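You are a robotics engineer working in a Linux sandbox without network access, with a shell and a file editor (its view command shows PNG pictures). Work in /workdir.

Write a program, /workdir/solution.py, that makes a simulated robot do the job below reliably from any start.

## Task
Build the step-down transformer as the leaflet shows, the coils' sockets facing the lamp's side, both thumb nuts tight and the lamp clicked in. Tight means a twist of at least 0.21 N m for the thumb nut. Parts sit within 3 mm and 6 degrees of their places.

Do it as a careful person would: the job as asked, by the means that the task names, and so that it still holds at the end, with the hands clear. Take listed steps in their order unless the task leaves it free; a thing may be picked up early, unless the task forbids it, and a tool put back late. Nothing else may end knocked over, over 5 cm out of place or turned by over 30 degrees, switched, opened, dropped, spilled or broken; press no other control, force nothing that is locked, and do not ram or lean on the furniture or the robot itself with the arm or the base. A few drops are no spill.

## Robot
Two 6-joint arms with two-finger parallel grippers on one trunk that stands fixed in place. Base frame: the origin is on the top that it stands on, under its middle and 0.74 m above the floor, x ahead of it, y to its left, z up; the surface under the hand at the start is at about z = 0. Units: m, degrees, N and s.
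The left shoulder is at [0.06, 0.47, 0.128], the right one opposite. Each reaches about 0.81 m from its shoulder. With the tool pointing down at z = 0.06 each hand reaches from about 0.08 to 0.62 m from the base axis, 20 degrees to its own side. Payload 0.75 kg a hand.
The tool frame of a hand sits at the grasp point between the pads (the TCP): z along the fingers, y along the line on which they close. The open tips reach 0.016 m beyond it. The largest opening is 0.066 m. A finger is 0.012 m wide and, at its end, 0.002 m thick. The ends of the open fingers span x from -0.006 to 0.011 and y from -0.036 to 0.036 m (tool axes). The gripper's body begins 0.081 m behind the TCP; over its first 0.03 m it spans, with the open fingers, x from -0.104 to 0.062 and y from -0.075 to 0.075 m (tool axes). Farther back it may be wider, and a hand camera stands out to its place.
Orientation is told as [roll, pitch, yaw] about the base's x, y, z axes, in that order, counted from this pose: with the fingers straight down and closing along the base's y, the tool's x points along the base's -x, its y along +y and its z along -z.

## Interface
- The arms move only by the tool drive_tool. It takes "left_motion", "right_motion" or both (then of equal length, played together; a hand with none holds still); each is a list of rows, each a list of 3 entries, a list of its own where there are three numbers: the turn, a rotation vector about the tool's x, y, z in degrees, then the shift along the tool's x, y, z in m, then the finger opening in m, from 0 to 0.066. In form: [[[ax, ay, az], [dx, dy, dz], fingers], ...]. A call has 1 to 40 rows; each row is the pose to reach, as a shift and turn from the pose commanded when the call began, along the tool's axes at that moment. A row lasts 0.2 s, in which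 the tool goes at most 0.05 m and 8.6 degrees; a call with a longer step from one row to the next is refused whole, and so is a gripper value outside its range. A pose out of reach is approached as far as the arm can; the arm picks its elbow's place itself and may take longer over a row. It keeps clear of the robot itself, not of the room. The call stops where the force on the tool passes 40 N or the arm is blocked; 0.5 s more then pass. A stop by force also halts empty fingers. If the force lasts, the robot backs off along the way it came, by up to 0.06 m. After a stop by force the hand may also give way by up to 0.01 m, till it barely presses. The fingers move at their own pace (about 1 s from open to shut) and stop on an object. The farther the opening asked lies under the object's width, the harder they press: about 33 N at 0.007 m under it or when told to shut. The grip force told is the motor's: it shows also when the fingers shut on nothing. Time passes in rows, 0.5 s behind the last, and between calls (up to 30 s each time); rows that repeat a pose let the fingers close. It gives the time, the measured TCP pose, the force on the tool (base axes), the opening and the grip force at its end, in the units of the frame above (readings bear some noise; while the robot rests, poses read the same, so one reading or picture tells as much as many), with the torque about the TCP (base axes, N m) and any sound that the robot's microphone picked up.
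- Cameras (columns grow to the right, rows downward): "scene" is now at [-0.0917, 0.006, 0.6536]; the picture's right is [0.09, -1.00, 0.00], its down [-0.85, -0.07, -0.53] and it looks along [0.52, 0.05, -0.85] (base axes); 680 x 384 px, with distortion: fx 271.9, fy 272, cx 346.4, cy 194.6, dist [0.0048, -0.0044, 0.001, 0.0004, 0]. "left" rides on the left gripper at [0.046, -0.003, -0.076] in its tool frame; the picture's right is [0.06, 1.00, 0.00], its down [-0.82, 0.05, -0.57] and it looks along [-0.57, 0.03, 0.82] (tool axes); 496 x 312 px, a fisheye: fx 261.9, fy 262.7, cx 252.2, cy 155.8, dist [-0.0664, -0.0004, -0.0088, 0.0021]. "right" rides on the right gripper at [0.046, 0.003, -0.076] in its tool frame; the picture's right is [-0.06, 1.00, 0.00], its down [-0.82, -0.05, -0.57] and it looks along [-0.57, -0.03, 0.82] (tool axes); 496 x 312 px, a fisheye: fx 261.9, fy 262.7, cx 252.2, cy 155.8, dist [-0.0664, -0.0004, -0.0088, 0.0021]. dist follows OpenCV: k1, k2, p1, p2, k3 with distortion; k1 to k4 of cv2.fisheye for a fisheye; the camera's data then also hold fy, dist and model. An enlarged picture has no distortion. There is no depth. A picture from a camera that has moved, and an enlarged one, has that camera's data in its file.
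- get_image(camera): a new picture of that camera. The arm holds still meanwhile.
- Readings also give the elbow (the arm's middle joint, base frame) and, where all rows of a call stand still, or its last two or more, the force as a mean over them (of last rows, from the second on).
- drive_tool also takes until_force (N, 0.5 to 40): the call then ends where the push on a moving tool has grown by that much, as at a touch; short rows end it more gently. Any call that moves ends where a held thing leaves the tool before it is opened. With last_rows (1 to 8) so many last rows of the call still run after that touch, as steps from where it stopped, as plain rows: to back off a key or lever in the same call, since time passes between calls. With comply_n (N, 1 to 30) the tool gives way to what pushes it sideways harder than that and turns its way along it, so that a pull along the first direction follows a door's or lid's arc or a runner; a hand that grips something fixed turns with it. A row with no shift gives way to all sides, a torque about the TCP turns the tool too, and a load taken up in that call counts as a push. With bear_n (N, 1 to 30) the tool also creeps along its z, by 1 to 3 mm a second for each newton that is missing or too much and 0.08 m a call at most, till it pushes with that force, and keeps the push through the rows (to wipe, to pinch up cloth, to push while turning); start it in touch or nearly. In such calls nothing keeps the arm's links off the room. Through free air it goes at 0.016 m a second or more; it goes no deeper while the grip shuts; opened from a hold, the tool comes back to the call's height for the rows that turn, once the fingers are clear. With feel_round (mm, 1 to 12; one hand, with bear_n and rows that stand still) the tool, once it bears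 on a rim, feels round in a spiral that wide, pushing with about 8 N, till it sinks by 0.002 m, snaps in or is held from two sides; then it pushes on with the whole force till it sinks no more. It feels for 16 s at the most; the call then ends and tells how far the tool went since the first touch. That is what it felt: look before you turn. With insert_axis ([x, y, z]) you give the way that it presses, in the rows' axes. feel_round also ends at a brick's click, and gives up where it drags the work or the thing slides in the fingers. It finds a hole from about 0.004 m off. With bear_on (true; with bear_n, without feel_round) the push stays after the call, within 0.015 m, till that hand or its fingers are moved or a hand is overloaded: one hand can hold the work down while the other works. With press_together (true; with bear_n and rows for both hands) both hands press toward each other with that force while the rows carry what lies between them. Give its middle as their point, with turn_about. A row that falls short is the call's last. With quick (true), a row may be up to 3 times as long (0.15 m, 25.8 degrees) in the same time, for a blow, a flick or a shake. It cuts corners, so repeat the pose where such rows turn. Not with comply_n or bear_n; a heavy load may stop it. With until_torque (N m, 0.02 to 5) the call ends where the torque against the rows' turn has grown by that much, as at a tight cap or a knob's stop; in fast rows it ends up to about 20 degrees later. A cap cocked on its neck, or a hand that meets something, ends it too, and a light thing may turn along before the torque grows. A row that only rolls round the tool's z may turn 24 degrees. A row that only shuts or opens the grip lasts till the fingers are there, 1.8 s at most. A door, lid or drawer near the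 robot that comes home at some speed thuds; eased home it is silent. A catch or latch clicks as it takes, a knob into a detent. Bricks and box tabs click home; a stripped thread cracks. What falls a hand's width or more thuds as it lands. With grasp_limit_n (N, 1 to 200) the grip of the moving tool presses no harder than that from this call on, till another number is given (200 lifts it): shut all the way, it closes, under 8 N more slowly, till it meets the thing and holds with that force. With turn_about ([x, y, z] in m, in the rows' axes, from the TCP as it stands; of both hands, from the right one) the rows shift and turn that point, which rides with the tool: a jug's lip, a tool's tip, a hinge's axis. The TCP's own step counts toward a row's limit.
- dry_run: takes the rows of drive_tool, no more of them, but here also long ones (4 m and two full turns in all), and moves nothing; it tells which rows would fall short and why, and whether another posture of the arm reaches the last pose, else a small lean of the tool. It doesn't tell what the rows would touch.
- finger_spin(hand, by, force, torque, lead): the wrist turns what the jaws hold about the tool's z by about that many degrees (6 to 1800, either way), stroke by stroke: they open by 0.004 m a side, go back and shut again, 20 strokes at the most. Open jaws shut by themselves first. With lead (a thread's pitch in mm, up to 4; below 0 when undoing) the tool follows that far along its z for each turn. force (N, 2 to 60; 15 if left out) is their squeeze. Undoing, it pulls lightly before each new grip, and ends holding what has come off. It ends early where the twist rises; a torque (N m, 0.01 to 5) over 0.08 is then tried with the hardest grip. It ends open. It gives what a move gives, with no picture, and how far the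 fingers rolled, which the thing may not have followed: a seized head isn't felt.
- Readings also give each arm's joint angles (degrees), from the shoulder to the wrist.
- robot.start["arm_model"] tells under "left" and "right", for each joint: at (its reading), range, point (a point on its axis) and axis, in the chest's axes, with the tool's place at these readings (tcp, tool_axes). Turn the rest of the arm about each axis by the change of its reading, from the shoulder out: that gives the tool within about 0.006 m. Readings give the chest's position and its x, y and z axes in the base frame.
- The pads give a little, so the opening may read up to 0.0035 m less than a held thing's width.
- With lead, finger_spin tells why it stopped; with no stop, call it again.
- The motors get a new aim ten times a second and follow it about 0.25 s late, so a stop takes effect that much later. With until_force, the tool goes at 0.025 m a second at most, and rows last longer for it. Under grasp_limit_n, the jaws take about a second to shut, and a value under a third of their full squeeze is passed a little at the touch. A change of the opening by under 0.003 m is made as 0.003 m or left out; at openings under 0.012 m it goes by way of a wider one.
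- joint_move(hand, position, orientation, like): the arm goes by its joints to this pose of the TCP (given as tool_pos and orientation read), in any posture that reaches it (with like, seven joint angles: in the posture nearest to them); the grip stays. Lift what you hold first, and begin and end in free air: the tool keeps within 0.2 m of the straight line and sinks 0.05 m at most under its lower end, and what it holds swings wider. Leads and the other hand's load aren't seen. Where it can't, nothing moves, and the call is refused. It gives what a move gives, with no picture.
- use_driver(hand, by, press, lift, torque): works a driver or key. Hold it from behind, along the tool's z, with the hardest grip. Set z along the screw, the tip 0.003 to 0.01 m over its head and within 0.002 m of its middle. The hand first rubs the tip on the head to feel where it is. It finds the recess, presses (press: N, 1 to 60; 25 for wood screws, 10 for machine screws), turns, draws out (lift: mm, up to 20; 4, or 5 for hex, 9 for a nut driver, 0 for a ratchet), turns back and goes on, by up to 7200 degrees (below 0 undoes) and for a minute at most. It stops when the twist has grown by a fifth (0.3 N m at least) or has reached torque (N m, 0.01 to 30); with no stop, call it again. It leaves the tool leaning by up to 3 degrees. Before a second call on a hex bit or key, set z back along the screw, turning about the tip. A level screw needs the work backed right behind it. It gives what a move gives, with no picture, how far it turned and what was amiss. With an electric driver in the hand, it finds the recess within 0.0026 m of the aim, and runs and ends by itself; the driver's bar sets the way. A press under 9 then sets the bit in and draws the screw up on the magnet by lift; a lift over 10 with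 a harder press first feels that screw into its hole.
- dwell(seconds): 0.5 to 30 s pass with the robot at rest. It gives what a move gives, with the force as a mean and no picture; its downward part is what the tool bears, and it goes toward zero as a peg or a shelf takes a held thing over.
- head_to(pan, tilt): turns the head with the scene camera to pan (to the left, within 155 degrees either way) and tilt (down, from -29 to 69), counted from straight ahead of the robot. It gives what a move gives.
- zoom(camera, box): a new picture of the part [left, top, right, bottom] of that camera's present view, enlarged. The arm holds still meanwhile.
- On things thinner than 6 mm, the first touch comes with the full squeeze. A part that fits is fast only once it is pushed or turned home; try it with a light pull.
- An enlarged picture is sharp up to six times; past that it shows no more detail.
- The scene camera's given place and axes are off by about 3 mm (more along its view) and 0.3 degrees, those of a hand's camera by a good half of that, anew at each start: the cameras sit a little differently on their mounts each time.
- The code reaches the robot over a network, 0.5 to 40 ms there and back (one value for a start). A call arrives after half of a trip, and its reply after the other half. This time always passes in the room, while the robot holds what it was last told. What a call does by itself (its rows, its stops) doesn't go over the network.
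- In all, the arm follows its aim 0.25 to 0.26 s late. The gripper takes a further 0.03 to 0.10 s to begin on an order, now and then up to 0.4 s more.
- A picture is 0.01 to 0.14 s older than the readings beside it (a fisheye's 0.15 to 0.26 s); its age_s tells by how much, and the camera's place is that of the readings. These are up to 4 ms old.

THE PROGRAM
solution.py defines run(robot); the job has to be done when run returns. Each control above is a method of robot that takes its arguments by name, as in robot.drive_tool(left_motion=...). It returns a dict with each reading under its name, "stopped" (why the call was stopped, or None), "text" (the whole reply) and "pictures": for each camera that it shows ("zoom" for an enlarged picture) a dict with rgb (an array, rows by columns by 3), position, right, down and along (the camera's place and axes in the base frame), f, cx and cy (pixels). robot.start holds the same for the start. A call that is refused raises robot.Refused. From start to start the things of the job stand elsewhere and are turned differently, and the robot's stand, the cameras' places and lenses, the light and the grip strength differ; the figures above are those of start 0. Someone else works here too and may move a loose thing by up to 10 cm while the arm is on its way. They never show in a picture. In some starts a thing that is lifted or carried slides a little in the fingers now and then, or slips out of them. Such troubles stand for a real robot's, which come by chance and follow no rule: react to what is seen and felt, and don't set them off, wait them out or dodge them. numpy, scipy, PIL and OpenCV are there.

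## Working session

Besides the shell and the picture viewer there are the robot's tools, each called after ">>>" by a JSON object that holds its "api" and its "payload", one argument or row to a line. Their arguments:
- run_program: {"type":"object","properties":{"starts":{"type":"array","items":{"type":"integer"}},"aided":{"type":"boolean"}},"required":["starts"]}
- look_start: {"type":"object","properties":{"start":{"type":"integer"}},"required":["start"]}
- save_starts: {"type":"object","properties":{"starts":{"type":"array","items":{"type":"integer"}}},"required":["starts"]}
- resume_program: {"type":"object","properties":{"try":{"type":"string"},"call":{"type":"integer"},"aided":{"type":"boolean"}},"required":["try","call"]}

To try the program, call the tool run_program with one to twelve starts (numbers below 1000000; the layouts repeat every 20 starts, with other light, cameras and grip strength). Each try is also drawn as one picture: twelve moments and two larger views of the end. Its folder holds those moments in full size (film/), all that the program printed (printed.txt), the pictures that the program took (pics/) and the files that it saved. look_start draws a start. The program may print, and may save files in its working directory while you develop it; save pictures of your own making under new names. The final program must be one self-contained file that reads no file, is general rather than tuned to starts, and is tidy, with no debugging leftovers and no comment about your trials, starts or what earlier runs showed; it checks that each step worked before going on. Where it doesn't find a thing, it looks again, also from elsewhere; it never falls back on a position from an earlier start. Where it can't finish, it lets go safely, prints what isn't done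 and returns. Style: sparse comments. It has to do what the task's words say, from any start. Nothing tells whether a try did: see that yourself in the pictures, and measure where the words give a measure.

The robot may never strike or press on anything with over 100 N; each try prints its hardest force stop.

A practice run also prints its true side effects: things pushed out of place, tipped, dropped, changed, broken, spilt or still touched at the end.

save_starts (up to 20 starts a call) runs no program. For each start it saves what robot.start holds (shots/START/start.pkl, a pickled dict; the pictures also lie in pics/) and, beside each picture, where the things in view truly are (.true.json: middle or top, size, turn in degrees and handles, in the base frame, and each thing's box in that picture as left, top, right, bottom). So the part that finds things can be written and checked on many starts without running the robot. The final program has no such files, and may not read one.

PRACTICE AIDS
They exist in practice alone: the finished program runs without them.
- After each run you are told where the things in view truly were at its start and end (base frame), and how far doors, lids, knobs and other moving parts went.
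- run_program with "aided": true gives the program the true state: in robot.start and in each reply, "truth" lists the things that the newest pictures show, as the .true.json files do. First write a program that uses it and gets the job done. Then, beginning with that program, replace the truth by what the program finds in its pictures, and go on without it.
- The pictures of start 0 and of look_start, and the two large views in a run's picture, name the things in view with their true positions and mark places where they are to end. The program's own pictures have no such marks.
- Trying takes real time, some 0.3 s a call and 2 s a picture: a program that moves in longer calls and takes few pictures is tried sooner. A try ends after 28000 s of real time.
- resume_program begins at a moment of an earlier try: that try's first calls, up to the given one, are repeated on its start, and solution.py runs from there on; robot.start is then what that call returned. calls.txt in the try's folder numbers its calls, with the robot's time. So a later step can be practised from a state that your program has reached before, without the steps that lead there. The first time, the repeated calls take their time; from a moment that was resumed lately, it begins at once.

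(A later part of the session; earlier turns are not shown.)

```bash
cd /workdir && sed -n 700,1180p solution.py
```

```text
def chain(shoulder, q):
    """The frames behind the six joints, and the tool's."""
    T, frames = shift(*shoulder), []
    for link, axis, angle in zip(LINKS, AXES, q):
        T = T @ pose(rot(axis * angle), link)
        frames.append(T)
    return frames + [T @ shift(z=HAND)]


def joints_for(shoulder, T):
    """The joint angles that put the tool at T, for one pose or many; NaN where it is too far."""
    w = T[..., :3, 3] - HAND * T[..., :3, 2] - shoulder
    out, up, upper = np.hypot(w[..., 0], w[..., 1]), w[..., 2], norm(UPPER_ARM)
    bend = (out ** 2 + up ** 2 - upper ** 2 - FOREARM ** 2) / (2 * upper * FOREARM)
    bend, offset = np.arccos(np.where(np.abs(bend) < 1, bend, np.nan)), np.arctan2(UPPER_ARM[0], UPPER_ARM[2])
    lean = np.arctan2(out, up) - np.arctan2(FOREARM * np.sin(bend), upper + FOREARM * np.cos(bend))
    swing = np.arctan2(w[..., 1], w[..., 0])
    c, s, cp, sp = (f(a)[..., None] for a in (swing, lean + bend) for f in (np.cos, np.sin))
    ahead, y = c * T[..., 0, :3] + s * T[..., 1, :3], c * T[..., 1, :3] - s * T[..., 0, :3]
    x, z = cp * ahead - sp * T[..., 2, :3], sp * ahead + cp * T[..., 2, :3]
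    return np.stack([swing, lean - offset, bend + offset, np.arctan2(y[..., 2], x[..., 2]),
                     np.arccos(np.clip(z[..., 2], -1, 1)), np.arctan2(z[..., 1], -z[..., 0])], -1)


def strain(q):
    """A cost that grows toward the ends of the joints' ranges and a stretched elbow, and is infinite close to them."""
    spare = np.nan_to_num(np.minimum(q - LOWEST, HIGHEST - q), nan=-1) / DEG
    cost = (np.clip(1 - spare / (15, 12, 24, 40, 20, 25), 0, 1) ** 2).sum(-1)
    cost = cost + 3 * np.clip((15 - spare[..., 2]) / 4, 0, 1) ** 2
    return np.where((spare > (3, 3, 6, 8, 4, 8)).all(-1), 2 * cost, np.inf)


# ---------------------------------------------------------------- driving an arm

OPEN = 0.066
PARKED = np.array([0, -30, 107, 0, 103, 0]) * DEG
# How far off the joints' zeros, the shoulder's place and the camera's seat may be.
ARM_ERRORS = np.r_[np.array([0.6, 0.6, 0.6, 2.5, 2.5, 4]) * DEG, np.array([8, 5, 2, 1.5, 1.5, 3]) * MM, [0.25 * DEG] * 3]
GIVE = np.array([0.25, 0.23, 0.22, 0.6, 0.55, 1.0]) * DEG  # for each N m
FINGERS, PIECES = {1: finger_shape(), -1: mirrored(finger_shape())}, link_shapes()


class Trouble(Exception):
    """A step did not go as it should."""


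class Link:
    """The robot's controls, and its newest readings."""

    def __init__(self, robot):
        self.robot, self.now = robot, dict(robot.start)

    def __call__(self, control, **args):
        try:
            reply = getattr(self.robot, control)(**args)
        except self.robot.Refused as refusal:
            raise Trouble(f'{control} was refused: {refusal}')
        self.now.update(reply)
        return reply


class Arm:
    """An arm whose joints read a little off, sag and stick. Its poses are the true ones, as far as they are known."""

    def __init__(self, link, side):
        self.link, self.side = link, side
        self.sign = 1 if side == 'left' else -1
        self.shoulder = np.array([0.06, 0.47 * self.sign, 0.128])
        self.senses = np.array([-self.sign, 1, 1, -self.sign, 1, -self.sign])
        self.errors, self.sightings, self.drift = np.zeros(15), [], np.zeros(3)
        self.aim, self.aim_known, self.slack, self.gap = self.told(), False, np.zeros(6), OPEN
        self.part = self.grasp = self.grip = None
        self.free_gap, self.clicked, self.mishaps = OPEN, False, []
        self.mount = inv(self.told()) @ View(link.now['pictures'][side]).T

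    def read(self, what):
        return self.link.now[f'{self.side}_{what}']

    def told(self):
        R = Rotation.from_euler('xyz', self.read('orientation'), degrees=True).as_matrix()
        return pose(R @ DOWN, self.read('tool_pos'))

    def joints(self):
        rounded = np.delete(self.read('joint angles'), 2) * DEG * self.senses
        exact = joints_for(self.shoulder, self.told())
        return exact if (np.abs(exact - rounded) < 2 * DEG).all() else rounded

    def frames(self, q, errors=None):
        errors = self.errors if errors is None else errors
        return chain(self.shoulder + errors[6:9], q + errors[:6])

    def tool(self, q=None):
        return self.frames(self.joints() if q is None else q)[-1]

    def camera(self, q, errors=None):
        errors = self.errors if errors is None else errors
        return self.frames(q, errors)[-1] @ self.mount @ twist(errors[9:])

    def fingers(self, tool, gap):
        return [(FINGERS[i], tool @ shift(y=i * gap / 2)) for i in SIGNS]

    def body(self, q=None, gap=None):
        """The arm's (shape, pose), the fingers first."""
        frames = self.frames(self.joints() if q is None else q)
        gap = self.read('finger_gap') if gap is None else gap
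        return self.fingers(frames[-1], gap) + [(shape, frames[i]) for i, shape in PIECES.items()]

    def solve(self, T):
        """The joint readings at which the tool is truly at T; NaN where it can't be."""
        q = joints_for(self.shoulder + self.errors[6:9], T) - self.errors[:6]
        return np.where(((q > LOWEST) & (q < HIGHEST)).all(-1, keepdims=True), q, np.nan)

    def learn(self, eye, cov):
        """Takes in where the camera was seen to be, and reckons the arm's errors anew."""
        def misses(x):
            gaps = [white @ offset_of(inv(seen) @ self.camera(q, x * ARM_ERRORS)) for q, seen, white in self.sightings]
            return np.concatenate(gaps + [x])

        white = np.linalg.inv(np.linalg.cholesky(cov + np.diag([0.4 * MM] * 3 + [0.1 * DEG] * 3) ** 2))
        self.sightings.append((self.joints(), eye, white))
        self.errors = least_squares(misses, self.errors / ARM_ERRORS, loss='soft_l1', f_scale=2).x * ARM_ERRORS

    def lead(self, q):
        """How far the command has to be ahead of each joint: against gravity, and either way against friction."""
        frames = chain(self.shoulder, q)
        elbow, wrist, tcp = ((frames[i][:3, 3] - self.shoulder) @ frames[0][:3, 0] for i in (2, 4, 6))
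        sag = np.array([0, -0.57 - 3 * elbow, -0.52, 0, -1.6 * (tcp - wrist), 0])
        play = np.array([0.22, 0.4 + 1.3 * abs(elbow), 0.45, 0.15, 0.13, 0.3])
        return sag * DEG, play * DEG

    def drive(self, rows, **options):
        """Plays rows of (turn, shift). Tells whether they ended at a torque that was asked for."""
        motion = [[(np.array(r) / DEG).tolist(), np.array(p, float).tolist(), float(self.gap)] for r, p in rows]
        reply = self.link('drive_tool', **{f'{self.side}_motion': motion}, **options)
        self.aim = self.aim @ pose(rot(rows[-1][0]), rows[-1][1])
        self.clicked |= any(sound in str(reply.get('heard')) for sound in ('click', 'snap'))
        stop = reply['stopped'] or ('out of reach' if 'out of reach' in reply['text'] else '')
        if stop:
            self.aim, self.aim_known = self.told(), False
            if 'until_torque' not in options or 'torque grew' not in stop:
                raise Trouble(f'the {self.side} arm was stopped: {stop}')
        return bool(stop)

    def roll(self, angle, step, **options):
        n = int(abs(angle) / step - 1e-6) + 1
        return self.drive([(Z * angle * (i + 1) / n, (0, 0, 0)) for i in range(n)], **options)

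    def send(self, commands, **options):
        """Plays commanded joint angles as rows."""
        poses = [self.aim]
        for command in commands:
            last = poses[-1]
            way = gap_to(last, chain(self.shoulder, command)[-1])
            n = int(max(norm(way[:3]) / 0.045, norm(way[3:]) / (8 * DEG))) + 1
            poses += [nudge(last, way * (i + 1) / n) for i in range(n)]
        for i in range(1, len(poses), 20):
            steps = [inv(self.aim) @ T for T in poses[i:i + 20]]
            self.drive([(rotvec(T), T[:3, 3]) for T in steps], **options)

    def follow(self, path, step=0.03, rest=1, free=True, **options):
        """Goes through the joint waypoints, no faster than 'step' a row. In free air it learns how the arm trails."""
        path = [self.joints()] + list(path)
        legs = [np.linspace(a, b, int(np.abs(b - a).max() / DEG) + 1, endpoint=False) for a, b in zip(path, path[1:])]
        Q = np.vstack(legs + path[-1:])
        tools = [chain(self.shoulder, q)[-1] for q in Q]
        moves = np.array([gap_to(a, b) for a, b in zip(tools, tools[1:])])
        rows = np.maximum(np.linalg.norm(moves[:, :3], axis=1) / step,
                          np.linalg.norm(moves[:, 3:], axis=1) / min(step * 5, 6 * DEG))
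        rows = np.r_[0, np.cumsum(rows + 1e-6)]
        Q = np.column_stack([np.interp(np.linspace(0, rows[-1], int(rows[-1]) + 2), rows, joint) for joint in Q.T])
        commands, way, reached = [], np.zeros(6), Q[0]
        for q in Q[1:]:
            moving = np.abs(q - reached) > 0.1 * DEG
            way, reached = np.where(moving, np.sign(q - reached), way), np.where(moving, q, reached)
            sag, play = self.lead(q)
            commands.append(q + sag + self.slack + way * play)
        self.send(commands + commands[-1:] * rest, **options)
        if free:
            self.trail(commands[-1], way, 0.5)

    def trail(self, command, way, gain):
        sag, play = self.lead(self.joints())
        lag = command - self.joints() - sag
        self.slack = np.where(way != 0, self.slack + gain * (lag - way * play - self.slack),
                              np.clip(self.slack, lag - play, lag + play))

    def jump(self, q):
        """Goes to q by an absolute command, after which the commanded pose is known again."""
        T = chain(self.shoulder, q + self.lead(q)[0] + self.slack)[-1]
        angles = Rotation.from_matrix(T[:3, :3] @ DOWN).as_euler('xyz', degrees=True)
        like = np.insert(q * self.senses / DEG, 2, 0)
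        self.link('joint_move', hand=self.side, position=T[:3, 3].tolist(), orientation=angles.tolist(), like=like.tolist())
        self.aim, self.aim_known = T, True

    def line(self, T, partly=False):
        """Joint waypoints on the straight way to the tool pose T, or on that part of it which is in reach."""
        start = self.tool()
        way = gap_to(start, T)
        n = int(max(norm(way[:3]) / 0.008, norm(way[3:]) / (3 * DEG))) + 1
        path = self.solve(np.array([nudge(start, way * (i + 1) / n) for i in range(n)]))
        if partly:
            return list(itertools.takewhile(lambda q: np.isfinite(q).all(), path)) or [self.joints()]
        if np.isnan(path).any():
            raise Trouble(f'the {self.side} arm does not reach that far')
        return list(path)

    def settle(self, T, within=0.8 * MM, angle=0.5 * DEG, tries=6):
        """Corrects the command joint by joint till the tool rests at T. Tells whether it does."""
        goal = self.line(T)[-1]
        sag, play = self.lead(goal)
        for left in range(tries, -1, -1):
            miss = gap_to(self.tool(), T)
            if norm(miss[:2]) < within and abs(miss[2]) < 1.6 * within and norm(miss[3:]) < angle:
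                return True
            if norm(miss[:3]) > 0.012:
                raise Trouble(f'something is in the way of the {self.side} hand')
            if left:
                behind = goal - self.joints()
                way = np.sign(behind) * (np.abs(behind) > np.array([0.04, 0.05, 0.06, 0.12, 0.12, 0.15]) * DEG)
                command = goal + sag + self.slack + way * play
                self.send([command])
                self.trail(command, way, 0.7)
        return False

    def bear(self, T, point, force):
        """Aims at T, and so far beyond it that the soft joints press the point with this force."""
        q = self.line(T)[-1]
        torques = np.array([F[:3, :3] @ axis @ np.cross(point - F[:3, 3], force) for F, axis in zip(self.frames(q), AXES)])
        sag, play = self.lead(q)
        self.send([q + sag + self.slack + GIVE * torques + play * np.tanh(torques / 0.5)])

    def open(self, gap):
        self.gap = gap
        self.drive([((0, 0, 0), (0, 0, 0))])

    def shut(self):
        """Tells the width between the fingers."""
        self.gap = 0.0
        self.drive([((0, 0, 0), (0, 0, 0))])
        return self.read('finger_gap')


# ---------------------------------------------------------------- the things of the job

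TIP = 0.016
UP, ON_FACE, ON_END, OVER = np.eye(4), turn(X, 90 * DEG), turn(Y, 90 * DEG), turn(X, 180 * DEG)


class Thing:
    """A shape, the ways in which it can rest on the table, and what is known of its pose.

    The usual rest comes first; each has the yaw after which its outline repeats. Its 'twins' are turns
    that leave the outline the same, which only its 'marks' tell apart."""

    def __init__(self, shape, paint, rests, twins=(UP,), marks=None):
        self.shape, self.name, self.paint, self.marks = shape, shape.name, paint, marks
        self.rests = [(self.resting(R), span * DEG) for R, span in rests]
        self.twins = [about(shape.centre, R) for R in twins]
        stances = [self.resting(R @ S) for R, _ in rests for S in twins]
        self.stances = [R for i, R in enumerate(stances) if all(R[2, :3] @ S[2, :3] < 0.9 for S in stances[:i])]
        self.T, self.last, self.score, self.clues, self.built, self.fallen = None, None, 0.0, [], False, False

    def resting(self, R, at=(0, 0)):
        """The pose with this turn in which the thing's middle lies over 'at' on the table."""
        centre = R[:3, :3] @ self.shape.centre
        return pose(R[:3, :3], (at[0] - centre[0], at[1] - centre[1], -(self.shape.corners @ R[2, :3]).min()))

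    def middle(self, T=None):
        return apply(self.T if T is None else T, self.shape.centre)

    def lose(self, T=None):
        self.last, self.T, self.score = self.middle(T), None, 0.0


class Grasp:
    """The tool's pose on a part, the width between the pads, and the way back that frees the fingers."""

    def __init__(self, shape, point, closing, approach, depth, width, cost):
        R = np.column_stack([np.cross(closing, approach), closing, approach])
        self.T, self.width, self.cost = pose(R, point + (depth - TIP) * approach), width, cost
        self.lever = np.cross(shape.centre - point, closing)
        for down in (i * axis for i in SIGNS for axis in (X, Y, Z) if i * axis @ approach > 0.55):
            over = (shape.corners @ down).max() - (apply(self.T, FINGERS[1].corners) @ down).max()
            self.T = self.T @ shift(z=min(0.0, (over - 0.0015) / (down @ approach)))
        P = apply(inv(self.T), shape.skin)
        self.back = max(0.03, TIP + 0.012 - P[np.abs(P[:, 0]) < 0.014, 2].min())
        hand = [(FINGERS[i], self.T @ shift(y=i * (width / 2 + 0.003))) for i in SIGNS] + [(PIECES[6], self.T)]
        self.fits = room(hand, [(shape, UP)], 0.002) > 0.001


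class Part(Thing):
    """A thing to be built in. 'turns' leave it the same, and it slides 'depth' mm down into its place.

    A hold is (point, closing axis, how far the tips pass the point, width, cost), in mm."""

    def __init__(self, shape, paint, rests, turns, depth, weight, holds, **looks):
        super().__init__(shape, paint, rests, **looks)
        self.turns, self.depth, self.weight, self.holds = np.array(turns), depth * MM, weight, holds
        self.done = False

    @cached_property
    def grasps(self):
        angles = [a for a in np.arange(0, 360, 7.5) if a % 15 == 0 or 30 < a % 90 < 60]
        found = [Grasp(self.shape, np.array(point) * MM, i * axis, rot(axis * a * DEG) @ -(X if axis is Z else Z),
                       depth * MM, width * MM, cost)
                 for point, axis, depth, width, cost in self.holds for i in SIGNS for a in angles]
        return [g for g in found if g.fits]


def the_things():
    half, round_about = [UP, turn(Z, np.pi)], [turn(Z, a * DEG) for a in range(0, 360, 15)]
    coil_rests, coil_twins = [(UP, 90), (ON_END, 180)], [turn(Z, a * 90 * DEG) @ R for R in (UP, OVER) for a in range(4)]
    coil_holds = [((0, 0, z), axis, 8, 50, cost + more) for z, cost in ((36, 0), (20, 0.4)) for axis, more in ((Y, 0), (X, 0.6))]
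    core_holds = [((i * 35, 0, z), X, 12, 20, cost) for i in SIGNS for z, cost in ((62, 0), (36, 1))]
    core_holds += [((0, 0, 17), Y, 4, 20, 1.5), ((0, 0, 10), Z, 5, 20, 1)]
    yoke_holds = [((x, 0, 11), Y, 7, 20, 0) for x in (0, -15, 15)] + [((0, 0, 10), Z, 7, 20, 0)]
    things = [Thing(foot_shape(), 'teal', [(UP, 360)]), Thing(leaflet_shape(), 'pale', [(UP, 360)]),
              Thing(coil_shape('green'), 'green', coil_rests, coil_twins, white_marks)]
    things += [Part(coil_shape(colour), colour, coil_rests, [UP], 56, 2, coil_holds, twins=coil_twins, marks=white_marks)
               for colour in ('red', 'blue')]
    things += [Part(lamp_shape(), 'yellow', [(ON_END, 360), (UP, 0)], round_about, 11, 0.3, [((0, 0, 22), Y, 5, 27, 0)]),
               Part(clamp_shape(), 'alloy', [(UP, 180), (ON_FACE, 180)], half, 20, 1.3,
                    [((x, 0, 5), Y, 4, 24, 0) for x in (0, -30, 30)] + [((0, 0, 5), Z, 0, 10, 1)]),
               Part(core_shape(), 'steel', [(UP, 180), (ON_FACE, 360), (ON_END, 360), (OVER, 180)], half, 12, 6, core_holds),
               Part(bar_shape('yoke', 44.8, 9.8, 19.8, 'steel'), 'steel', [(UP, 180), (ON_END, 90)], half, 0, 2.8, yoke_holds,
                    twins=[UP, ON_FACE], marks=laminations)]
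    things += [Part(nut_shape(f'{n} thumb nut'), 'black', [(UP, 0), (OVER, 0), (ON_END, 360)], round_about, 10, 0.2,
                    [((0, 0, 11.5), Y, 6.5, 29.3, 0), ((0, 0, 9), Z, 5, 18, 1)]) for n in ('left', 'right')]
    return {thing.name: thing for thing in things}


# ---------------------------------------------------------------- looking

FINEST = 0.33 * MM  # for a pixel
PLAIN = 0.62  # a match that leaves no doubt
ON_TABLE = np.array([0.01, 0.01, 1e-5, 1e-5, 1e-5, 0.2])
SCENE_ERROR = np.array([3 * MM, 3 * MM, 6 * MM, 0.3 * DEG, 0.3 * DEG, 0.3 * DEG])
ARM_DOUBT = np.array([1.5 * MM] * 3 + [0.3 * DEG] * 3)
FOOT_DOUBT = np.array([1 * MM, 1 * MM, 0.4 * DEG])
BAR_PLAY = np.array([1 * MM, 1 * MM, 0.6 * DEG])
NEAR_TABLE = np.array([8 * MM, 8 * MM, 2 * MM, 0.7 * DEG, 0.7 * DEG, 8 * DEG])
LEANING = np.array([6 * MM, 6 * MM, 3 * MM, 6 * DEG, 6 * DEG, 8 * DEG])
IN_GRIP = np.array([3 * MM, 1.2 * MM, 3 * MM, 1.5 * DEG, 5 * DEG, 1.5 * DEG])


class World:
    """What the robot knows of the table, and its ways to find out."""

    def __init__(self, robot):
        self.link = Link(robot)
        self.arms = [Arm(self.link, side) for side in ('left', 'right')]
        self.lenses = dict(robot.start['pictures'])
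        self.things, self.trunk = the_things(), trunk_shapes()
        self.foot = self.things['foot']
        self.scene_error, self.tables = np.zeros(6), {}

    def placed(self, but=()):
        """The (shape, pose) of the trunk and of all things that stand somewhere."""
        held = [arm.part for arm in self.arms]
        return self.trunk + [(t.shape, t.T) for t in self.things.values()
                             if t.T is not None and t not in but and t not in held]

    def loose(self):
        return [t for t in list(self.things.values())[2:] if not t.built]

    def assembly(self):
        return [(t.shape, t.T) for t in self.things.values() if t is self.foot or t.built]

    def hiders(self, but=()):
        found = self.placed(but)
        for arm in self.arms:
            found += arm.body()
            if arm.part and arm.part not in but:
                found.append((arm.part.shape, arm.tool() @ arm.grip))
        return found

    def on_table(self, P, margin=0.0):
        if self.foot.T is None:
            return (np.abs(P[..., 0] - 0.28) < 0.3) & (np.abs(P[..., 1]) < 0.4)
        return (np.abs(apply(inv(self.foot.T), P)[..., :2]) < (0.55 - margin, 0.395 - margin)).all(-1)

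    def turn_head(self, pan, tilt):
        self.link('head_to', pan=pan, tilt=tilt)
        self.link('dwell', seconds=0.5)
        self.lenses['scene'] = self.link('get_image', camera='scene')['pictures']['scene']

    def look(self, arm=None, points=None, margin=0.0):
        """An enlarged view of these points, or of everything, by the arm's camera or else the head's."""
        camera = arm.side if arm else 'scene'
        lens = self.lenses[camera]
        size = np.array(lens['rgb'].shape[1::-1])
        eye = arm.camera(arm.joints()) if arm else View(lens).T @ twist(self.scene_error)
        low, high, distance = np.zeros(2), size, 1.0
        if points is not None:
            C = apply(inv(eye), np.reshape(points, (-1, 3)))
            distance = norm(C.mean(0))
            out = np.maximum(np.linalg.norm(C[:, :2], axis=1, keepdims=True), 1e-6)
            angle = np.minimum(np.arctan2(out, C[:, 2:]), 1.2)
            bent = angle * (1 + lens['dist'][0] * angle ** 2) if arm else np.tan(angle)
            uv = (lens['cx'], lens['cy']) + lens['f'] * bent * C[:, :2] / out
            spare = lens['f'] * margin / np.linalg.norm(C, axis=1, keepdims=True)
            low, high = np.clip((uv - spare).min(0), 0, size), np.clip((uv + spare).max(0), 0, size)
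            half = np.maximum((high - low) / 2, 42 if arm else 33)
            middle = np.clip((low + high) / 2, half, size - half)
            low, high = middle - half, middle + half
        if arm:
            low, high = np.maximum(low, (60, 0)), np.minimum(high, size - (60, 0))
            low = np.minimum(low, high - 84)
        reply = self.link('zoom', camera=camera, box=np.r_[low, high].astype(float).tolist())
        view = View(reply['pictures']['zoom'], distance / FINEST)
        view.eye = eye if arm else view.T @ twist(self.scene_error)
        view.hiders = self.hiders()
        view.table = self.tables[camera] = self.table_colour(view, self.tables.get(camera))
        return view

    def table_colour(self, view, before):
        grid = np.dstack(np.meshgrid(np.arange(view.w), np.arange(view.h)))[::4, ::4]
        bare = self.on_table(view.ground(grid)) & (cv2.dilate(view.cover(view.hiders), np.ones((15, 15)))[::4, ::4] == 0)
        tones = view.tones[::4, ::4][bare]
        if before is not None:
            tones = tones[(np.abs(tones - before) < (0.8, 0.1, 0.1)).all(1)]
        if len(tones) < 200:
            return before
        return np.r_[np.percentile(tones[:, 0], 60), np.median(tones[:, 1:], axis=0)].astype(np.float32)

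    def seeds(self, view, thing):
        """Places where the picture has unexplained pixels, the likeliest first: of the thing's colour, then of any."""
        known = view.cover([h for h in view.hiders if h[0] is not thing.shape])
        height = min(thing.middle(thing.rests[0][0])[2], 0.03)
        P = view.ground(np.dstack(np.meshgrid(np.arange(view.w), np.arange(view.h))), height)
        scale = view.f / np.nan_to_num(np.linalg.norm(P - view.eye[:3, 3], axis=2), nan=9)
        spare = 2 * int(np.median(scale) * 0.004 + 1) + 1
        bare = self.on_table(P) & (cv2.dilate(known, np.ones((spare, spare))) == 0)
        sizes, found = np.sort(np.ptp(thing.shape.corners, axis=0)), []
        painted = {'yellow': 0.25, 'teal': 0.9}.get(thing.paint, 1.1)
        for ink, share, toll in ((view.ink(thing.paint), painted, 0), (1 - view.ink('table'), 1.1, 1.5)):
            mask = cv2.morphologyEx((bare & (ink > 0.5)).astype(np.uint8), cv2.MORPH_CLOSE, np.ones((3, 3)))
            count, labels = cv2.connectedComponents(cv2.morphologyEx(mask, cv2.MORPH_OPEN, np.ones((2, 2))))
            for i in set(range(1, count)) - set(np.r_[labels[:, 1], labels[:, -1], labels[-1]]):
                size = (scale[labels == i] ** -2.0).sum() / (share * sizes[2] * (sizes[0] + sizes[1]) / 2)
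                at = P[labels == i].mean(0)
                if size > 0.06 and all(norm(at - p) > 0.008 for _, p in found):
                    found.append((abs(np.log(size)) + toll, at))
        return [p for _, p in sorted(found, key=lambda f: f[0])]

    def slid(self, view, thing, T, reach, blur):
        """The score and the pose after shifting T over the table to where it suits the picture best."""
        middle = thing.middle(T)
        pixels = reach * view.f / norm(middle - view.eye[:3, 3])
        score, uv, by = slide(view, view.eye, [(thing.shape, T)], view.hiders, 8 * np.ceil(pixels / 8), blur)
        step = view.ground(uv + by, middle[2]) - view.ground(uv, middle[2])
        return (score, shift(*step) @ T) if np.isfinite(step).all() else (0.0, T)

    def fitted(self, views, thing, T, sigma=ON_TABLE, painted=0.7, pixels_off=5):
        """The pose near T that suits the views best, and how well edges and colours then agree."""
        def moved(x):
            return about(thing.middle(T), twist(x)) @ T

        fit = Fit(lambda x: [(v, v.eye, [(thing.shape, moved(x))], v.hiders) for v in views], sigma, pixels_off)
        edges, points = fit.quality()
        paint = max(paint_match(v, thing.shape, moved(fit.x), v.hiders) for v in views)
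        return edges * points / (points + 4) * (paint / painted if paint < painted else 1.0), moved(fit.x)

    def match(self, view, thing, at, yaws=None, reach=0.03):
        """The best resting pose of the thing near 'at', and its score."""
        pixel = norm(at - view.eye[:3, 3]) / view.f
        others, best, level = self.placed([thing]), (0.0, None), []
        step = min(9 * pixel / thing.shape.radius, 20 * DEG)
        for k, (rest, span) in enumerate(thing.rests):
            if k and best[0] > PLAIN and not thing.fallen:
                break
            tried = np.linspace(0, span, int(span / step) + 1, endpoint=False) if yaws is None else yaws
            rough = [self.slid(view, thing, flat(at[0], at[1], yaw) @ rest, reach, 6) for yaw in tried]
            for _, T in sorted(rough, key=lambda r: -r[0])[:3]:
                turned = [about(thing.middle(T), turn(Z, a * step)) @ T for a in (-0.4, 0, 0.4)]
                T = max((self.slid(view, thing, S, 8 * pixel, 2) for S in turned), key=lambda r: r[0])[1]
                score, T = self.fitted([view], thing, T @ self.facing(thing, [(view, T)]))
                score -= 0.04 * (k > 0 and not thing.fallen)
                level.append((score, T))
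                if score > best[0] and room([(thing.shape, T)], others) > -0.008:
```

```bash
cd /workdir && sed -n 1180,1640p solution.py
```

```text
                if score > best[0] and room([(thing.shape, T)], others) > -0.008:
                    best = score, T
        if best[0] < 0.72 and thing.last is not None:
            for _, T in sorted(level, key=lambda r: -r[0])[:4]:
                if room([(thing.shape, T)], others) < 0.02:
                    best = max(best, self.leaning(view, thing, T), key=lambda r: r[0])
        return best

    def landed(self, view, thing, T):
        """T moved along the line of sight to where the thing first touches the table or something on it."""
        others, ray = self.placed([thing]), unit(thing.middle(T) - view.eye[:3, 3])
        T = shift(*ray * (0.05 - apply(T, thing.shape.corners)[:, 2].min()) / ray[2]) @ T
        for _ in range(12):
            free = min(room([(thing.shape, T)], others) + 0.001, apply(T, thing.shape.corners)[:, 2].min())
            T = shift(*ray * max(free, 0)) @ T
        return T

    def leaning(self, view, thing, T):
        """The best pose near the level pose T in which the thing leans or lies on another, and its score."""
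        tilts = [UP] + [turn(rot(Z * b * DEG) @ X, a * DEG) for a in (10, 20, 32) for b in range(0, 360, 30)]
        rough = [self.slid(view, thing, self.landed(view, thing, about(thing.middle(T), R) @ T), 0.018, 6) for R in tilts]
        best = 0.0, None
        for _, S in sorted(rough, key=lambda r: -r[0])[:3]:
            for _ in range(2):
                score, S = self.fitted([view], thing, self.landed(view, thing, S), LEANING, pixels_off=11)
            if score - 0.06 > best[0] and abs(room([(thing.shape, S)], self.placed([thing]))) < 0.005:
                best = score - 0.06, S @ self.facing(thing, [(view, S)])
        return best

    def facing(self, thing, clues):
        """The twin that goes best with the markings in these (view, pose)."""
        def evidence(S):
            usual = 0.3 * ((clues[-1][1] @ S)[2, 2] > 0.9) + 0.1 * (S is thing.twins[0])
            return usual + sum(thing.marks(view, thing.shape, T @ S) for view, T in clues)

        return max(thing.twins, key=evidence) if thing.marks else thing.twins[0]

    def check_facing(self, views, part, T):
        """Adds the views to the part's clues. Gives the twin that it has turned out to be, or None if T was right."""
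        part.clues += [(view.shed(), T) for view in views if part.marks]
        twin = self.facing(part, part.clues)
        part.clues = [(view, S @ twin) for view, S in part.clues]
        return None if twin is part.twins[0] else twin

    def search(self, thing, wide, arm=None):
        """Looks closely at each likely place in the wide view, for a better match than the thing has."""
        seeds = self.seeds(wide, thing)[:7]
        if thing.last is not None:
            seeds.sort(key=lambda p: norm(p - thing.last) > 0.14)
        best, reach = (max(thing.score, 0.5 if arm else 0.42), None, None), 0.015 + 0.35 * thing.shape.radius
        for seed in seeds:
            view = self.look(arm, seed, thing.shape.radius + reach)
            if thing.fallen:
                view.hiders = self.hiders([self.foot])
            best = max(best, self.match(view, thing, seed, reach=reach) + (view.shed(),), key=lambda b: b[0])
            if best[0] > PLAIN:
                break
        if best[1] is not None:
            thing.score, thing.T, thing.clues = best[0], best[1], [(best[2], best[1])]

    def find_foot(self):
        """Finds the foot, and with it how the head's camera truly sits."""
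        foot = self.foot
        for seed in self.seeds(self.look(), foot)[:3]:
            view = self.look(None, seed + 0.02 * Z, 0.12)
            score, T = self.match(view, foot, seed, np.arange(-102, -77, 3) * DEG, 0.035)
            if score < 0.25:
                score, T = self.match(view, foot, seed, reach=0.035)
            if T is not None:
                view = self.look(None, apply(T, foot.shape.corners), 0.01)
                fit = Fit(lambda x: [(view, view.T @ twist(x[:6]), [(foot.shape, nudge(T, x[6:]))], view.hiders)],
                          np.r_[SCENE_ERROR, ON_TABLE], 7, np.r_[self.scene_error, np.zeros(6)])
                if fit.quality()[0] > 0.55:
                    self.scene_error, foot.T = fit.x[:6], nudge(T, fit.x[6:])
                    return True
        return False

    def find_leaflet(self):
        leaflet, wide = self.things['leaflet'], self.look()
        guesses = [self.foot.T @ flat(x, y, yaw * DEG)
                   for x in (-0.12, 0, 0.12) for y in (0.14, 0.24) for yaw in (-5, -2.5, 0, 2.5, 5)]
        T = max((self.slid(wide, leaflet, S, 0.07, 2) for S in guesses), key=lambda r: r[0])[1]
        close = self.look(None, apply(T, [(-0.21, 0, 0), (0.21, 0, 0), (0, 0.07, 0.12)]), 0.03)
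        turned = [self.slid(close, leaflet, T @ turn(Z, yaw * DEG), 0.02, 2) for yaw in np.arange(-3, 3.1, 0.75)]
        start = max(turned, key=lambda r: r[0])[1]
        score, T = max((self.fitted([close], leaflet, start, pixels_off=off) for off in (5, 11)), key=lambda r: r[0])
        leaflet.T = T if score > 0.35 else None
        return leaflet.T is not None

    def sight_foot(self, arm):
        """Tells from a view of the foot where the arm's camera truly is."""
        things = self.assembly()
        unsure = len(arm.sightings) < 2
        view = self.look(arm, apply(self.foot.T, self.foot.shape.corners), 0.04 if unsure else 0.015)
        q, best = arm.joints(), (-1.0, None)
        for roll in range(-10, 11, 2) if not arm.sightings else (-1.5, 0, 1.5):
            eye = arm.camera(q, arm.errors + np.eye(15)[5] * roll * DEG)
            score, uv, by = slide(view, eye, things, view.hiders, 64 if unsure else 40, 6, 0)
            a, b = (unit(np.r_[(p - view.c) / view.f, 1]) for p in (uv, uv + by))
            best = max(best, (score, eye @ pose(rot(np.cross(b, a)))), key=lambda r: r[0])
        eye, own = best[1], [(shape, inv(view.eye) @ T) for shape, T in arm.body()]

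        def scene(x):
            return [(view, eye @ twist(x), things, self.placed() + [(s, eye @ twist(x) @ T) for s, T in own])]

        fit = Fit(scene, [0.01] * 3 + [3 * DEG] * 3, 11)
        edges, points = fit.quality()
        if edges > 0.6 and points > 120:
            arm.learn(eye @ twist(fit.x), fit.cov)

    def sight_part(self, arm, part):
        """The part's pose, as the hand's camera sees it near where it was."""
        view = self.look(arm, apply(part.T, part.shape.corners), 0.015)
        turned = [about(part.middle(), turn(Z, a * DEG)) @ part.T for a in (-4, -2, 0, 2, 4)]
        T = max((self.slid(view, part, S, 0.01, 4) for S in turned), key=lambda r: r[0])[1]
        score, T = self.fitted([view], part, T, NEAR_TABLE if np.abs(T[2, :3]).max() > 0.999 else LEANING, 0.0, 11)
        if score < 0.45 or norm(part.middle(T) - part.middle()) > 0.012:
            part.score = 1.0
            raise Trouble(f'the {part.name} is not where it was')
        twin = self.check_facing([view], part, T)
        if twin is not None:
            part.T = T @ twin
            raise Trouble(f'the {part.name} lies another way round')
        return T

    def gauge(self, arm, part, grip, at_foot):
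        """Takes pictures of a part near the hand; at the foot, with the assembly and by both cameras.

        Gives the views, the hand's first, and a function that fits the part's pose in the tool, from a guess."""
        tool = arm.tool()
        corners = apply(tool @ grip, part.shape.corners)
        marks = [m for m in self.assembly() if m[0] is not part.shape] if at_foot else []
        views = [self.look(arm, corners, 0.035 if at_foot else 0.015)]
        if at_foot:
            views.append(self.look(None, corners, 0.04))
        body, foot = arm.body(), self.foot.T
        others = [h for h in self.hiders([part]) if not any(np.array_equal(h[1], T) for _, T in body + marks)]

        def fitted(guess):
            def scene(x):
                off, slid = nudge(tool, x[6:12]) @ inv(tool), foot @ flat(*x[18:21]) @ inv(foot)
                things = [(part.shape, off @ tool @ twist(x[:6]) @ guess)]
                things += [(shape, slid @ T @ (flat(*x[21:]) if shape.name == 'clamp bar' else UP)) for shape, T in marks]
                hiders = others + [(shape, off @ T) for shape, T in body]
                eyes = [off @ views[0].eye] + [v.eye @ twist(x[12:18]) for v in views[1:]]
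                return [(v, eye, things, hiders) for v, eye in zip(views, eyes)]

            fit = Fit(scene, np.r_[IN_GRIP, ARM_DOUBT, SCENE_ERROR / 15, FOOT_DOUBT, BAR_PLAY], 16)
            return fit.quality(part.name)[0], inv(tool) @ scene(fit.x)[0][2][0][1], fit

        return views, fitted

    def sight_held(self, arm, at_foot):
        """Measures how the part sits in the fingers, and at the foot, where that stands now."""
        part, tool = arm.part, arm.tool()
        views, fitted = self.gauge(arm, part, arm.grip, at_foot)
        view = views[0]

        def slipped(pitch, out):
            T = tool @ shift(z=out) @ turn(Y, pitch * DEG) @ arm.grip
            score, _, by = slide(view, view.eye, [(part.shape, T)], view.hiders, 40, 4)
            distance = apply(inv(view.eye), part.middle(T))[2]
            return score, inv(tool) @ shift(*view.eye[:3, :2] @ by * distance / view.f) @ T

        best = fitted(arm.grip)
        if best[0] < 0.78:
            guesses = [slipped(pitch, out * MM) for pitch in range(-30, 31, 3) for out in (-4, 0, 4, 8, 12)]
            others = [fitted(guess) for _, guess in sorted(guesses, key=lambda g: -g[0])[:3]]
            best = max([best] + others, key=lambda b: b[0] + 0.04 * (b is best))
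        score, grip, fit = best
        if score < 0.45:
            raise Trouble(f'the {part.name} does not show in the fingers')
        if at_foot and fit.quality('foot')[0] < 0.55:
            raise Trouble('the foot is not where it was')
        arm.grip, arm.drift = grip, fit.x[6:9]
        self.move_foot(self.foot.T @ flat(*fit.x[18:21]))
        twin = self.check_facing(views, part, tool @ grip)
        if twin is not None:
            arm.grip = grip @ twin
            raise Trouble(f'the {part.name} is another way round in the fingers')

    def sight_seated(self, arm, part, seat):
        """How well the part shows near its seat on the foot, and its pose on the foot."""
        guess = inv(arm.tool()) @ self.foot.T @ seat
        score, grip, fit = self.gauge(arm, part, guess, True)[1](guess)
        if fit.quality('foot')[0] < 0.55:
            raise Trouble('the foot is not where it was')
        arm.drift = fit.x[6:9]
        self.move_foot(self.foot.T @ flat(*fit.x[18:21]))
        return score, inv(self.foot.T) @ arm.tool() @ grip

    def move_foot(self, T):
        for thing in self.things.values():
            if thing.built:
                thing.T = T @ inv(self.foot.T) @ thing.T
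        self.foot.T = T

    def check_foot(self):
        """Follows the foot, with all that is on it, if it has been shifted."""
        foot, things = self.foot.T, self.assembly()
        for reach in (0.0, 0.12):
            view = self.look(None, apply(foot, self.foot.shape.corners), 0.01 + reach)
            others, start = [h for h in view.hiders if not any(h[0] is shape for shape, _ in things)], foot

            def on(T):
                return [(shape, T @ inv(foot) @ S) for shape, S in things]

            if reach:
                tried = [foot @ turn(Z, a * DEG) for a in range(-45, 46, 3)]
                found = [slide(view, view.eye, on(T), others, 8 * np.ceil(reach * view.f / 0.6 / 8), 4, 0) + (T,) for T in tried]
                _, uv, by, T = max(found, key=lambda f: f[0])
                start = shift(*np.nan_to_num(view.ground(uv + by, 0.04) - view.ground(uv, 0.04))) @ T
            fit = Fit(lambda x: [(view, view.eye, on(start @ flat(*x)), others)], [0.005, 0.005, 0.05], 11)
            if fit.quality('foot')[0] > 0.55:
                return self.move_foot(start @ flat(*fit.x))
        raise Trouble('the foot can not be made out')

    def confirm(self, thing):
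        """Whether a close look by the head's camera shows the thing where it was."""
        view = self.look(None, apply(thing.T, thing.shape.corners), 0.02)
        score, T = self.fitted([view], thing, self.slid(view, thing, thing.T, 0.008, 2)[1])
        if score < max(0.4, 0.75 * thing.score):
            return False
        twin = self.check_facing([view], thing, T)
        thing.T = T if twin is None else T @ twin
        return True


# ---------------------------------------------------------------- planning

HAND_CORNERS = PIECES[6].corners[PIECES[6].corners[:, 2] > -0.14]
RISE, CRUISE = 0.022, 0.095
GUARDS = guard_shapes()
Move = namedtuple('Move', 'part arm grasp rise start start_gap end end_gap last')


def around(world, arm, but=()):
    """All that the arm must keep off."""
    return world.placed(but) + GUARDS + [piece for other in world.arms if other is not arm for piece in other.body()]


def clearance(arm, q, gap, still, load=None, enough=0.03):
    """The room round the arm and its load (part, pose in the tool): to the things and itself, and to the table."""
    frames = arm.frames(q)
    moving = arm.fingers(frames[-1], gap) + [(PIECES[i], frames[i]) for i in (6, 4, 3, 2)]
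    if load:
        moving.append((load[0].shape, frames[-1] @ load[1]))
    P, least = apply(frames[-1], HAND_CORNERS), enough
    for a, b in ((frames[1][:3, 3], frames[2][:3, 3]), (frames[2][:3, 3], frames[4][:3, 3])):
        t = np.clip((P - a) @ (b - a) / norm(b - a) ** 2, 0, 1)
        own = np.linalg.norm(P - a - t[:, None] * (b - a), axis=1).min() - 0.04
        least = min(least, own * 5)
    height = min((shape.corners @ T[2, :3]).min() + T[2, 3] - 2 * shape.pad for shape, T in moving)
    return room(moving, still, least), height


def lifted(arm, q, height, aside=(0, 0)):
    """The joints with the tool that much higher, and drawn in as far as that takes."""
    T = shift(*aside) @ arm.tool(q)
    inward = unit((arm.shoulder - T[:3, 3]) * (1, 1, 0))
    raised = arm.solve(np.array([shift(*(height * Z + d * inward)) @ T for d in np.arange(0, 0.2, 0.01)]))
    raised = raised[raised[:, 2] > 24 * DEG]
    return raised[0] if len(raised) else q


def drawn_in(q, share):
    """The joints that share of the way to the parked posture, with the same swing and roll."""
    return q + share * (PARKED - q) * (0, 1, 1, 1, 1, 0)


def route(world, arm, goal, gap, wanted=0.025):
    """Joint waypoints to the goal that keep clear of everything, as low as may be."""
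    start, still = arm.joints(), around(world, arm)
    load = (arm.part, arm.grip) if arm.part else None
    ends = [(arm.tool(q), min(clearance(arm, q, gap, still, load, wanted))) for q in (start, goal)]
    known, floor = {}, min(0.007, ends[0][1], ends[1][1]) - 0.004

    def shortfall(a, b, bearable):
        key = a.tobytes(), b.tobytes()
        if key not in known:
            n, worst = int(np.abs((b - a) * (1, 1, 0.8, 0.5, 0.5, 0.25)).max() / (1.2 * DEG)) + 1, 0.0
            for i in sorted(range(1, n + 1), key=lambda i: -(i & -i)):
                q = a + (b - a) * i / n
                tool = arm.tool(q)
                need = min([wanted] + [c - 0.002 + 0.2 * norm(gap_to(T, tool) * (1, 1, 1, 0.1, 0.1, 0.1)) for T, c in ends])
                worst = max(worst, (need - min(clearance(arm, q, gap, still, load, wanted))) / max(need - floor, 0.004))
                if worst > bearable:
                    break
            known[key] = worst
        return known[key]

    def ways():
        heights = sorted(itertools.product((0, 0.03, 0.06, 0.1, 0.15, 0.2), repeat=2), key=sum)
        far = norm((ends[0][0] - ends[1][0])[:2, 3]) > 0.04
        least = [far * max(0.0, CRUISE - clearance(arm, q, gap, [], load)[1]) for q in (start, goal)]
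        ups = [(lifted(arm, start, least[0] + a), lifted(arm, goal, least[1] + b)) for a, b in heights]
        yield from ([a, b] for a, b in ups)
        for share, (a, b) in itertools.product((0.3, 0.6, 1.0), ups[:1] + ups[4:5] + ups[12:13]):
            yield [a, drawn_in(a, share), drawn_in(b, share), b]
        rng = np.random.default_rng(len(known))
        ups = [[lifted(arm, q, low + rng.uniform(0, 0.08), rng.normal(0, 0.02, 2)) for _ in range(16)]
               for q, low in zip((start, goal), least)]
        ups = [sorted(options, key=lambda a: shortfall(q, a, 1.0))[:4] for q, options in zip((start, goal), ups)]
        for _ in range(150):
            a, b = (options[rng.integers(4)] for options in ups)
            shares = np.sort(rng.uniform(0, 1, (rng.integers(3), 6)), axis=0)
            yield [a] + [drawn_in(lifted(arm, a + (b - a) * t, rng.uniform(0, 0.15)), rng.uniform(0, 0.8)) for t in shares] + [b]

    best, least = None, 1.0
    for k, via in enumerate(ways()):
        path, worst = [start] + via + [goal], 0.0
        for a, b in zip(path, path[1:]):
            worst = max(worst, shortfall(a, b, least)) if worst < least else worst
        if worst < least:
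            best, least = path[1:], worst
        if least < 0.05 or (least < 0.3 and k > 80):
            break
    if best is None:
        raise Trouble(f'no free way for the {arm.side} arm')
    return best


class Site:
    """What it costs to hold a part at one pose, for each of its turns and each (arm, grasp). Room is checked on demand."""

    def __init__(self, part, T, rise, still, allowed=True):
        self.part, self.rise, self.still, self.poses, self.gaps = part, rise, still, T @ part.turns, {}
        at = self.poses[:, None] @ np.array([g.T for g in part.grasps])
        tilt, lean = np.arccos(np.clip(-at[..., 2, 2], -1, 1)), at[..., 2, 1]
        swing = np.abs(self.poses[:, 2, :3] @ np.array([g.lever for g in part.grasps]).T)
        own = (tilt / (40 * DEG)) ** 2 + (lean / 0.2) ** 2 + part.weight * swing / 0.04
        lowest = (at[..., 2, :3] @ HAND_CORNERS.T).min(-1) + at[..., 2, 3]
        ok = (tilt < 80 * DEG) & (np.abs(lean) < 0.5) & (lowest > 0.006) & allowed
        at, back = at[ok], np.array([g.back for g in part.grasps])[np.nonzero(ok)[1]]
        costs = np.full((len(still),) + ok.shape, np.inf)
        for cost, arm in zip(costs, still):
            failed = sum((np.abs((at[:, :3, 1:3] * S[:3, 1:3]).sum(-2)).min(-1) > np.cos(20 * DEG))
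                         & (np.linalg.norm(at[:, :3, 3] - S[:3, 3], axis=-1) < 0.09) for S in arm.mishaps)
            cost[ok] = own[ok] + strain(arm.solve(self.tools(at, back))).max(0) + 1.5 * failed ** 2
        self.cost = np.hstack(costs)

    def tools(self, at, back):
        """The tool's poses at the grasp, drawn back from it, and lifted."""
        return np.array([at, at @ (np.eye(4) - np.multiply.outer(back, np.outer(UP[2], UP[3]))), shift(z=self.rise) @ at])

    def hold(self, k):
        return list(self.still)[k // len(self.part.grasps)], self.part.grasps[k % len(self.part.grasps)]

    def sure(self, k):
        """Whether the cheapest turn for this hold had been checked; it is checked now if not."""
        s, (arm, grasp) = self.cost[:, k].argmin(), self.hold(k)
        if (s, k) in self.gaps:
            return True
        (at, back, up), penalties = arm.solve(self.tools(self.poses[s] @ grasp.T, grasp.back)), {}

        def least(gap, qs):
            worst = 0.012
            for q in qs:
                free, height = clearance(arm, q, gap, self.still[arm], None, 0.012)
                worst = min(worst, free, 1.0 if height > 0.0005 else -1.0)
                if worst < 0.001:
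                    break
            return worst

        for spare, cost in ((0.022, 0), (0.014, 0.15), (0.008, 0.6)):
            gap = min(OPEN, grasp.width + spare)
            free = least(gap, [at, (at + back) / 2, back])
            penalties[gap] = cost + ((0.012 - free) / 0.008) ** 2 if free > 0.001 else np.inf
            if penalties[gap] < 0.2 or free < -0.008:
                break
        self.gaps[s, k] = min(penalties, key=penalties.get)
        self.cost[s, k] += min(penalties.values())
        if np.isfinite(self.cost[s, k]) and least(grasp.width, [(at + up) / 2, up]) < 0.002:
            self.cost[s, k] = np.inf
        return False

    def choice(self, k):
        """The part's pose and the fingers' opening for this hold."""
        s = self.cost[:, k].argmin()
        return self.poses[s], self.gaps[s, k]


def cheapest(start, end, stops=(), tolls=(), most=1):
    """The cost and the first move of the cheapest way from site to site, of so many moves at most, on which all has room."""
    sites, tolls = [start, end] + list(stops), np.r_[np.inf, 0, tolls]
    costs = np.array([site.cost.min(0) for site in sites], np.float32)
    own = np.tile([g.cost for g in start.part.grasps], len(start.still))
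    while True:
        onward = [np.where(np.arange(len(sites)) == 1, 0, np.inf)]
        held = [own + costs[1]]
        for _ in range(most - 1):
            onward.append(np.minimum(onward[0], tolls + (costs + held[-1]).min(1)))
            held.append(own + (costs + onward[-1][:, None]).min(0))
        total, here, legs = (costs[0] + held[-1]).min(), 0, []
        if np.isinf(total):
            return total, None
        while here != 1:
            k = (costs[here] + held.pop()).argmin()
            there = (costs[:, k] + onward.pop()).argmin()
            legs, here = legs + [(here, k), (there, k)], there
        for i, k in legs:
            if not sites[i].sure(k):
                costs[i, k] = sites[i].cost[:, k].min()
                break
        else:
            i, k = legs[1]
            return total, Move(start.part, *start.hold(k), start.rise, *start.choice(k), *sites[i].choice(k), i == 1)


def free_spots(world, part):
    """Places on the table with room round the part, each with a cost for being tight or out of the way."""
    still, foot = world.placed([part]) + GUARDS, world.foot.T[:2, 3]
    P = np.array([(x, y, 0.012) for x in np.arange(0.08, 0.45, 0.03) for y in np.arange(-0.33, 0.34, 0.03)])
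    free = np.min([shape.distance(apply(inv(T), P)) for shape, T in still], axis=0) - min(part.shape.radius, 0.07)
    cost = 20 * np.clip(0.045 - free, 0, 1) + np.linalg.norm(P[:, :2] - foot, axis=1) + 3 * np.clip(P[:, 0] - foot[0], 0, 1)
    order = [i for i in np.argsort(cost) if free[i] > 0.012 and world.on_table(P[i], 0.08)]
    return [(P[i, :2], cost[i]) for i in order]


def plan(world, part, goal, allowed=True):
    """The next move toward the goal. Where no hand can do it at once, the move ends on the table."""
    still = {arm: around(world, arm, [part]) for arm in world.arms}
    rise = RISE + max(0.0, goal[2, 3] + part.depth - part.T[2, 3]) * (norm((goal - part.T)[:2, 3]) < 0.02)
    start, end = Site(part, part.T, rise, still), Site(part, goal, part.depth + RISE, still, allowed)
    cost, move = cheapest(start, end)
    if cost > 4:
        stops, tolls = [], []
        rests = [R for R in part.stances if R[2, 2] > part.T[2, 2] - 0.5]
        for (at, toll), rest in itertools.product(free_spots(world, part)[:90 // len(rests)], rests):
            for yaw in range(0, 360 // (len(part.turns) if abs(rest[2, 2]) > 0.9 else 1), 30):
                T = part.resting(turn(Z, yaw * DEG) @ rest, at)
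                if part.shape.radius < 0.07 or room([(part.shape, T)], world.placed([part])) > 0.015:
                    stops.append(Site(part, T, RISE, still))
                    tolls.append(2.5 + toll + 3 * (rest is not part.stances[0]))
        cost, move = cheapest(start, end, stops, tolls, 2 if len(rests) == 1 else 5)
    if move is None and part.name == 'clamp bar' and abs(part.T[2, 1]) > 0.9:
        tipped = [about(part.middle() * (1, 1, 0), turn(part.T[:3, 0], i * 29 * DEG)) @ part.T for i in SIGNS]
        ends = [Site(part, part.resting(T, part.middle()), RISE, still) for T in tipped]
        cost, move = min((cheapest(start, site) for site in ends), key=lambda p: p[0])
        move = move and move._replace(last=False)
    if move is None:
        part.score = 1.0
        raise Trouble(f'no hand can bring the {part.name} to its place')
    return move


# ---------------------------------------------------------------- getting about

def travel(world, arm, q, wanted=0.025):
    if np.isnan(q).any():
        raise Trouble(f'the {arm.side} arm does not reach that far')
    arm.follow(route(world, arm, q, arm.read('finger_gap'), wanted), rest=2)


def park(world, arm):
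    if np.abs(arm.joints() - PARKED).max() > 5 * DEG:
        travel(world, arm, PARKED)
    if not arm.aim_known:
        arm.slack = np.zeros(6)
        arm.jump(PARKED)
    if arm.gap < 0.03:
```

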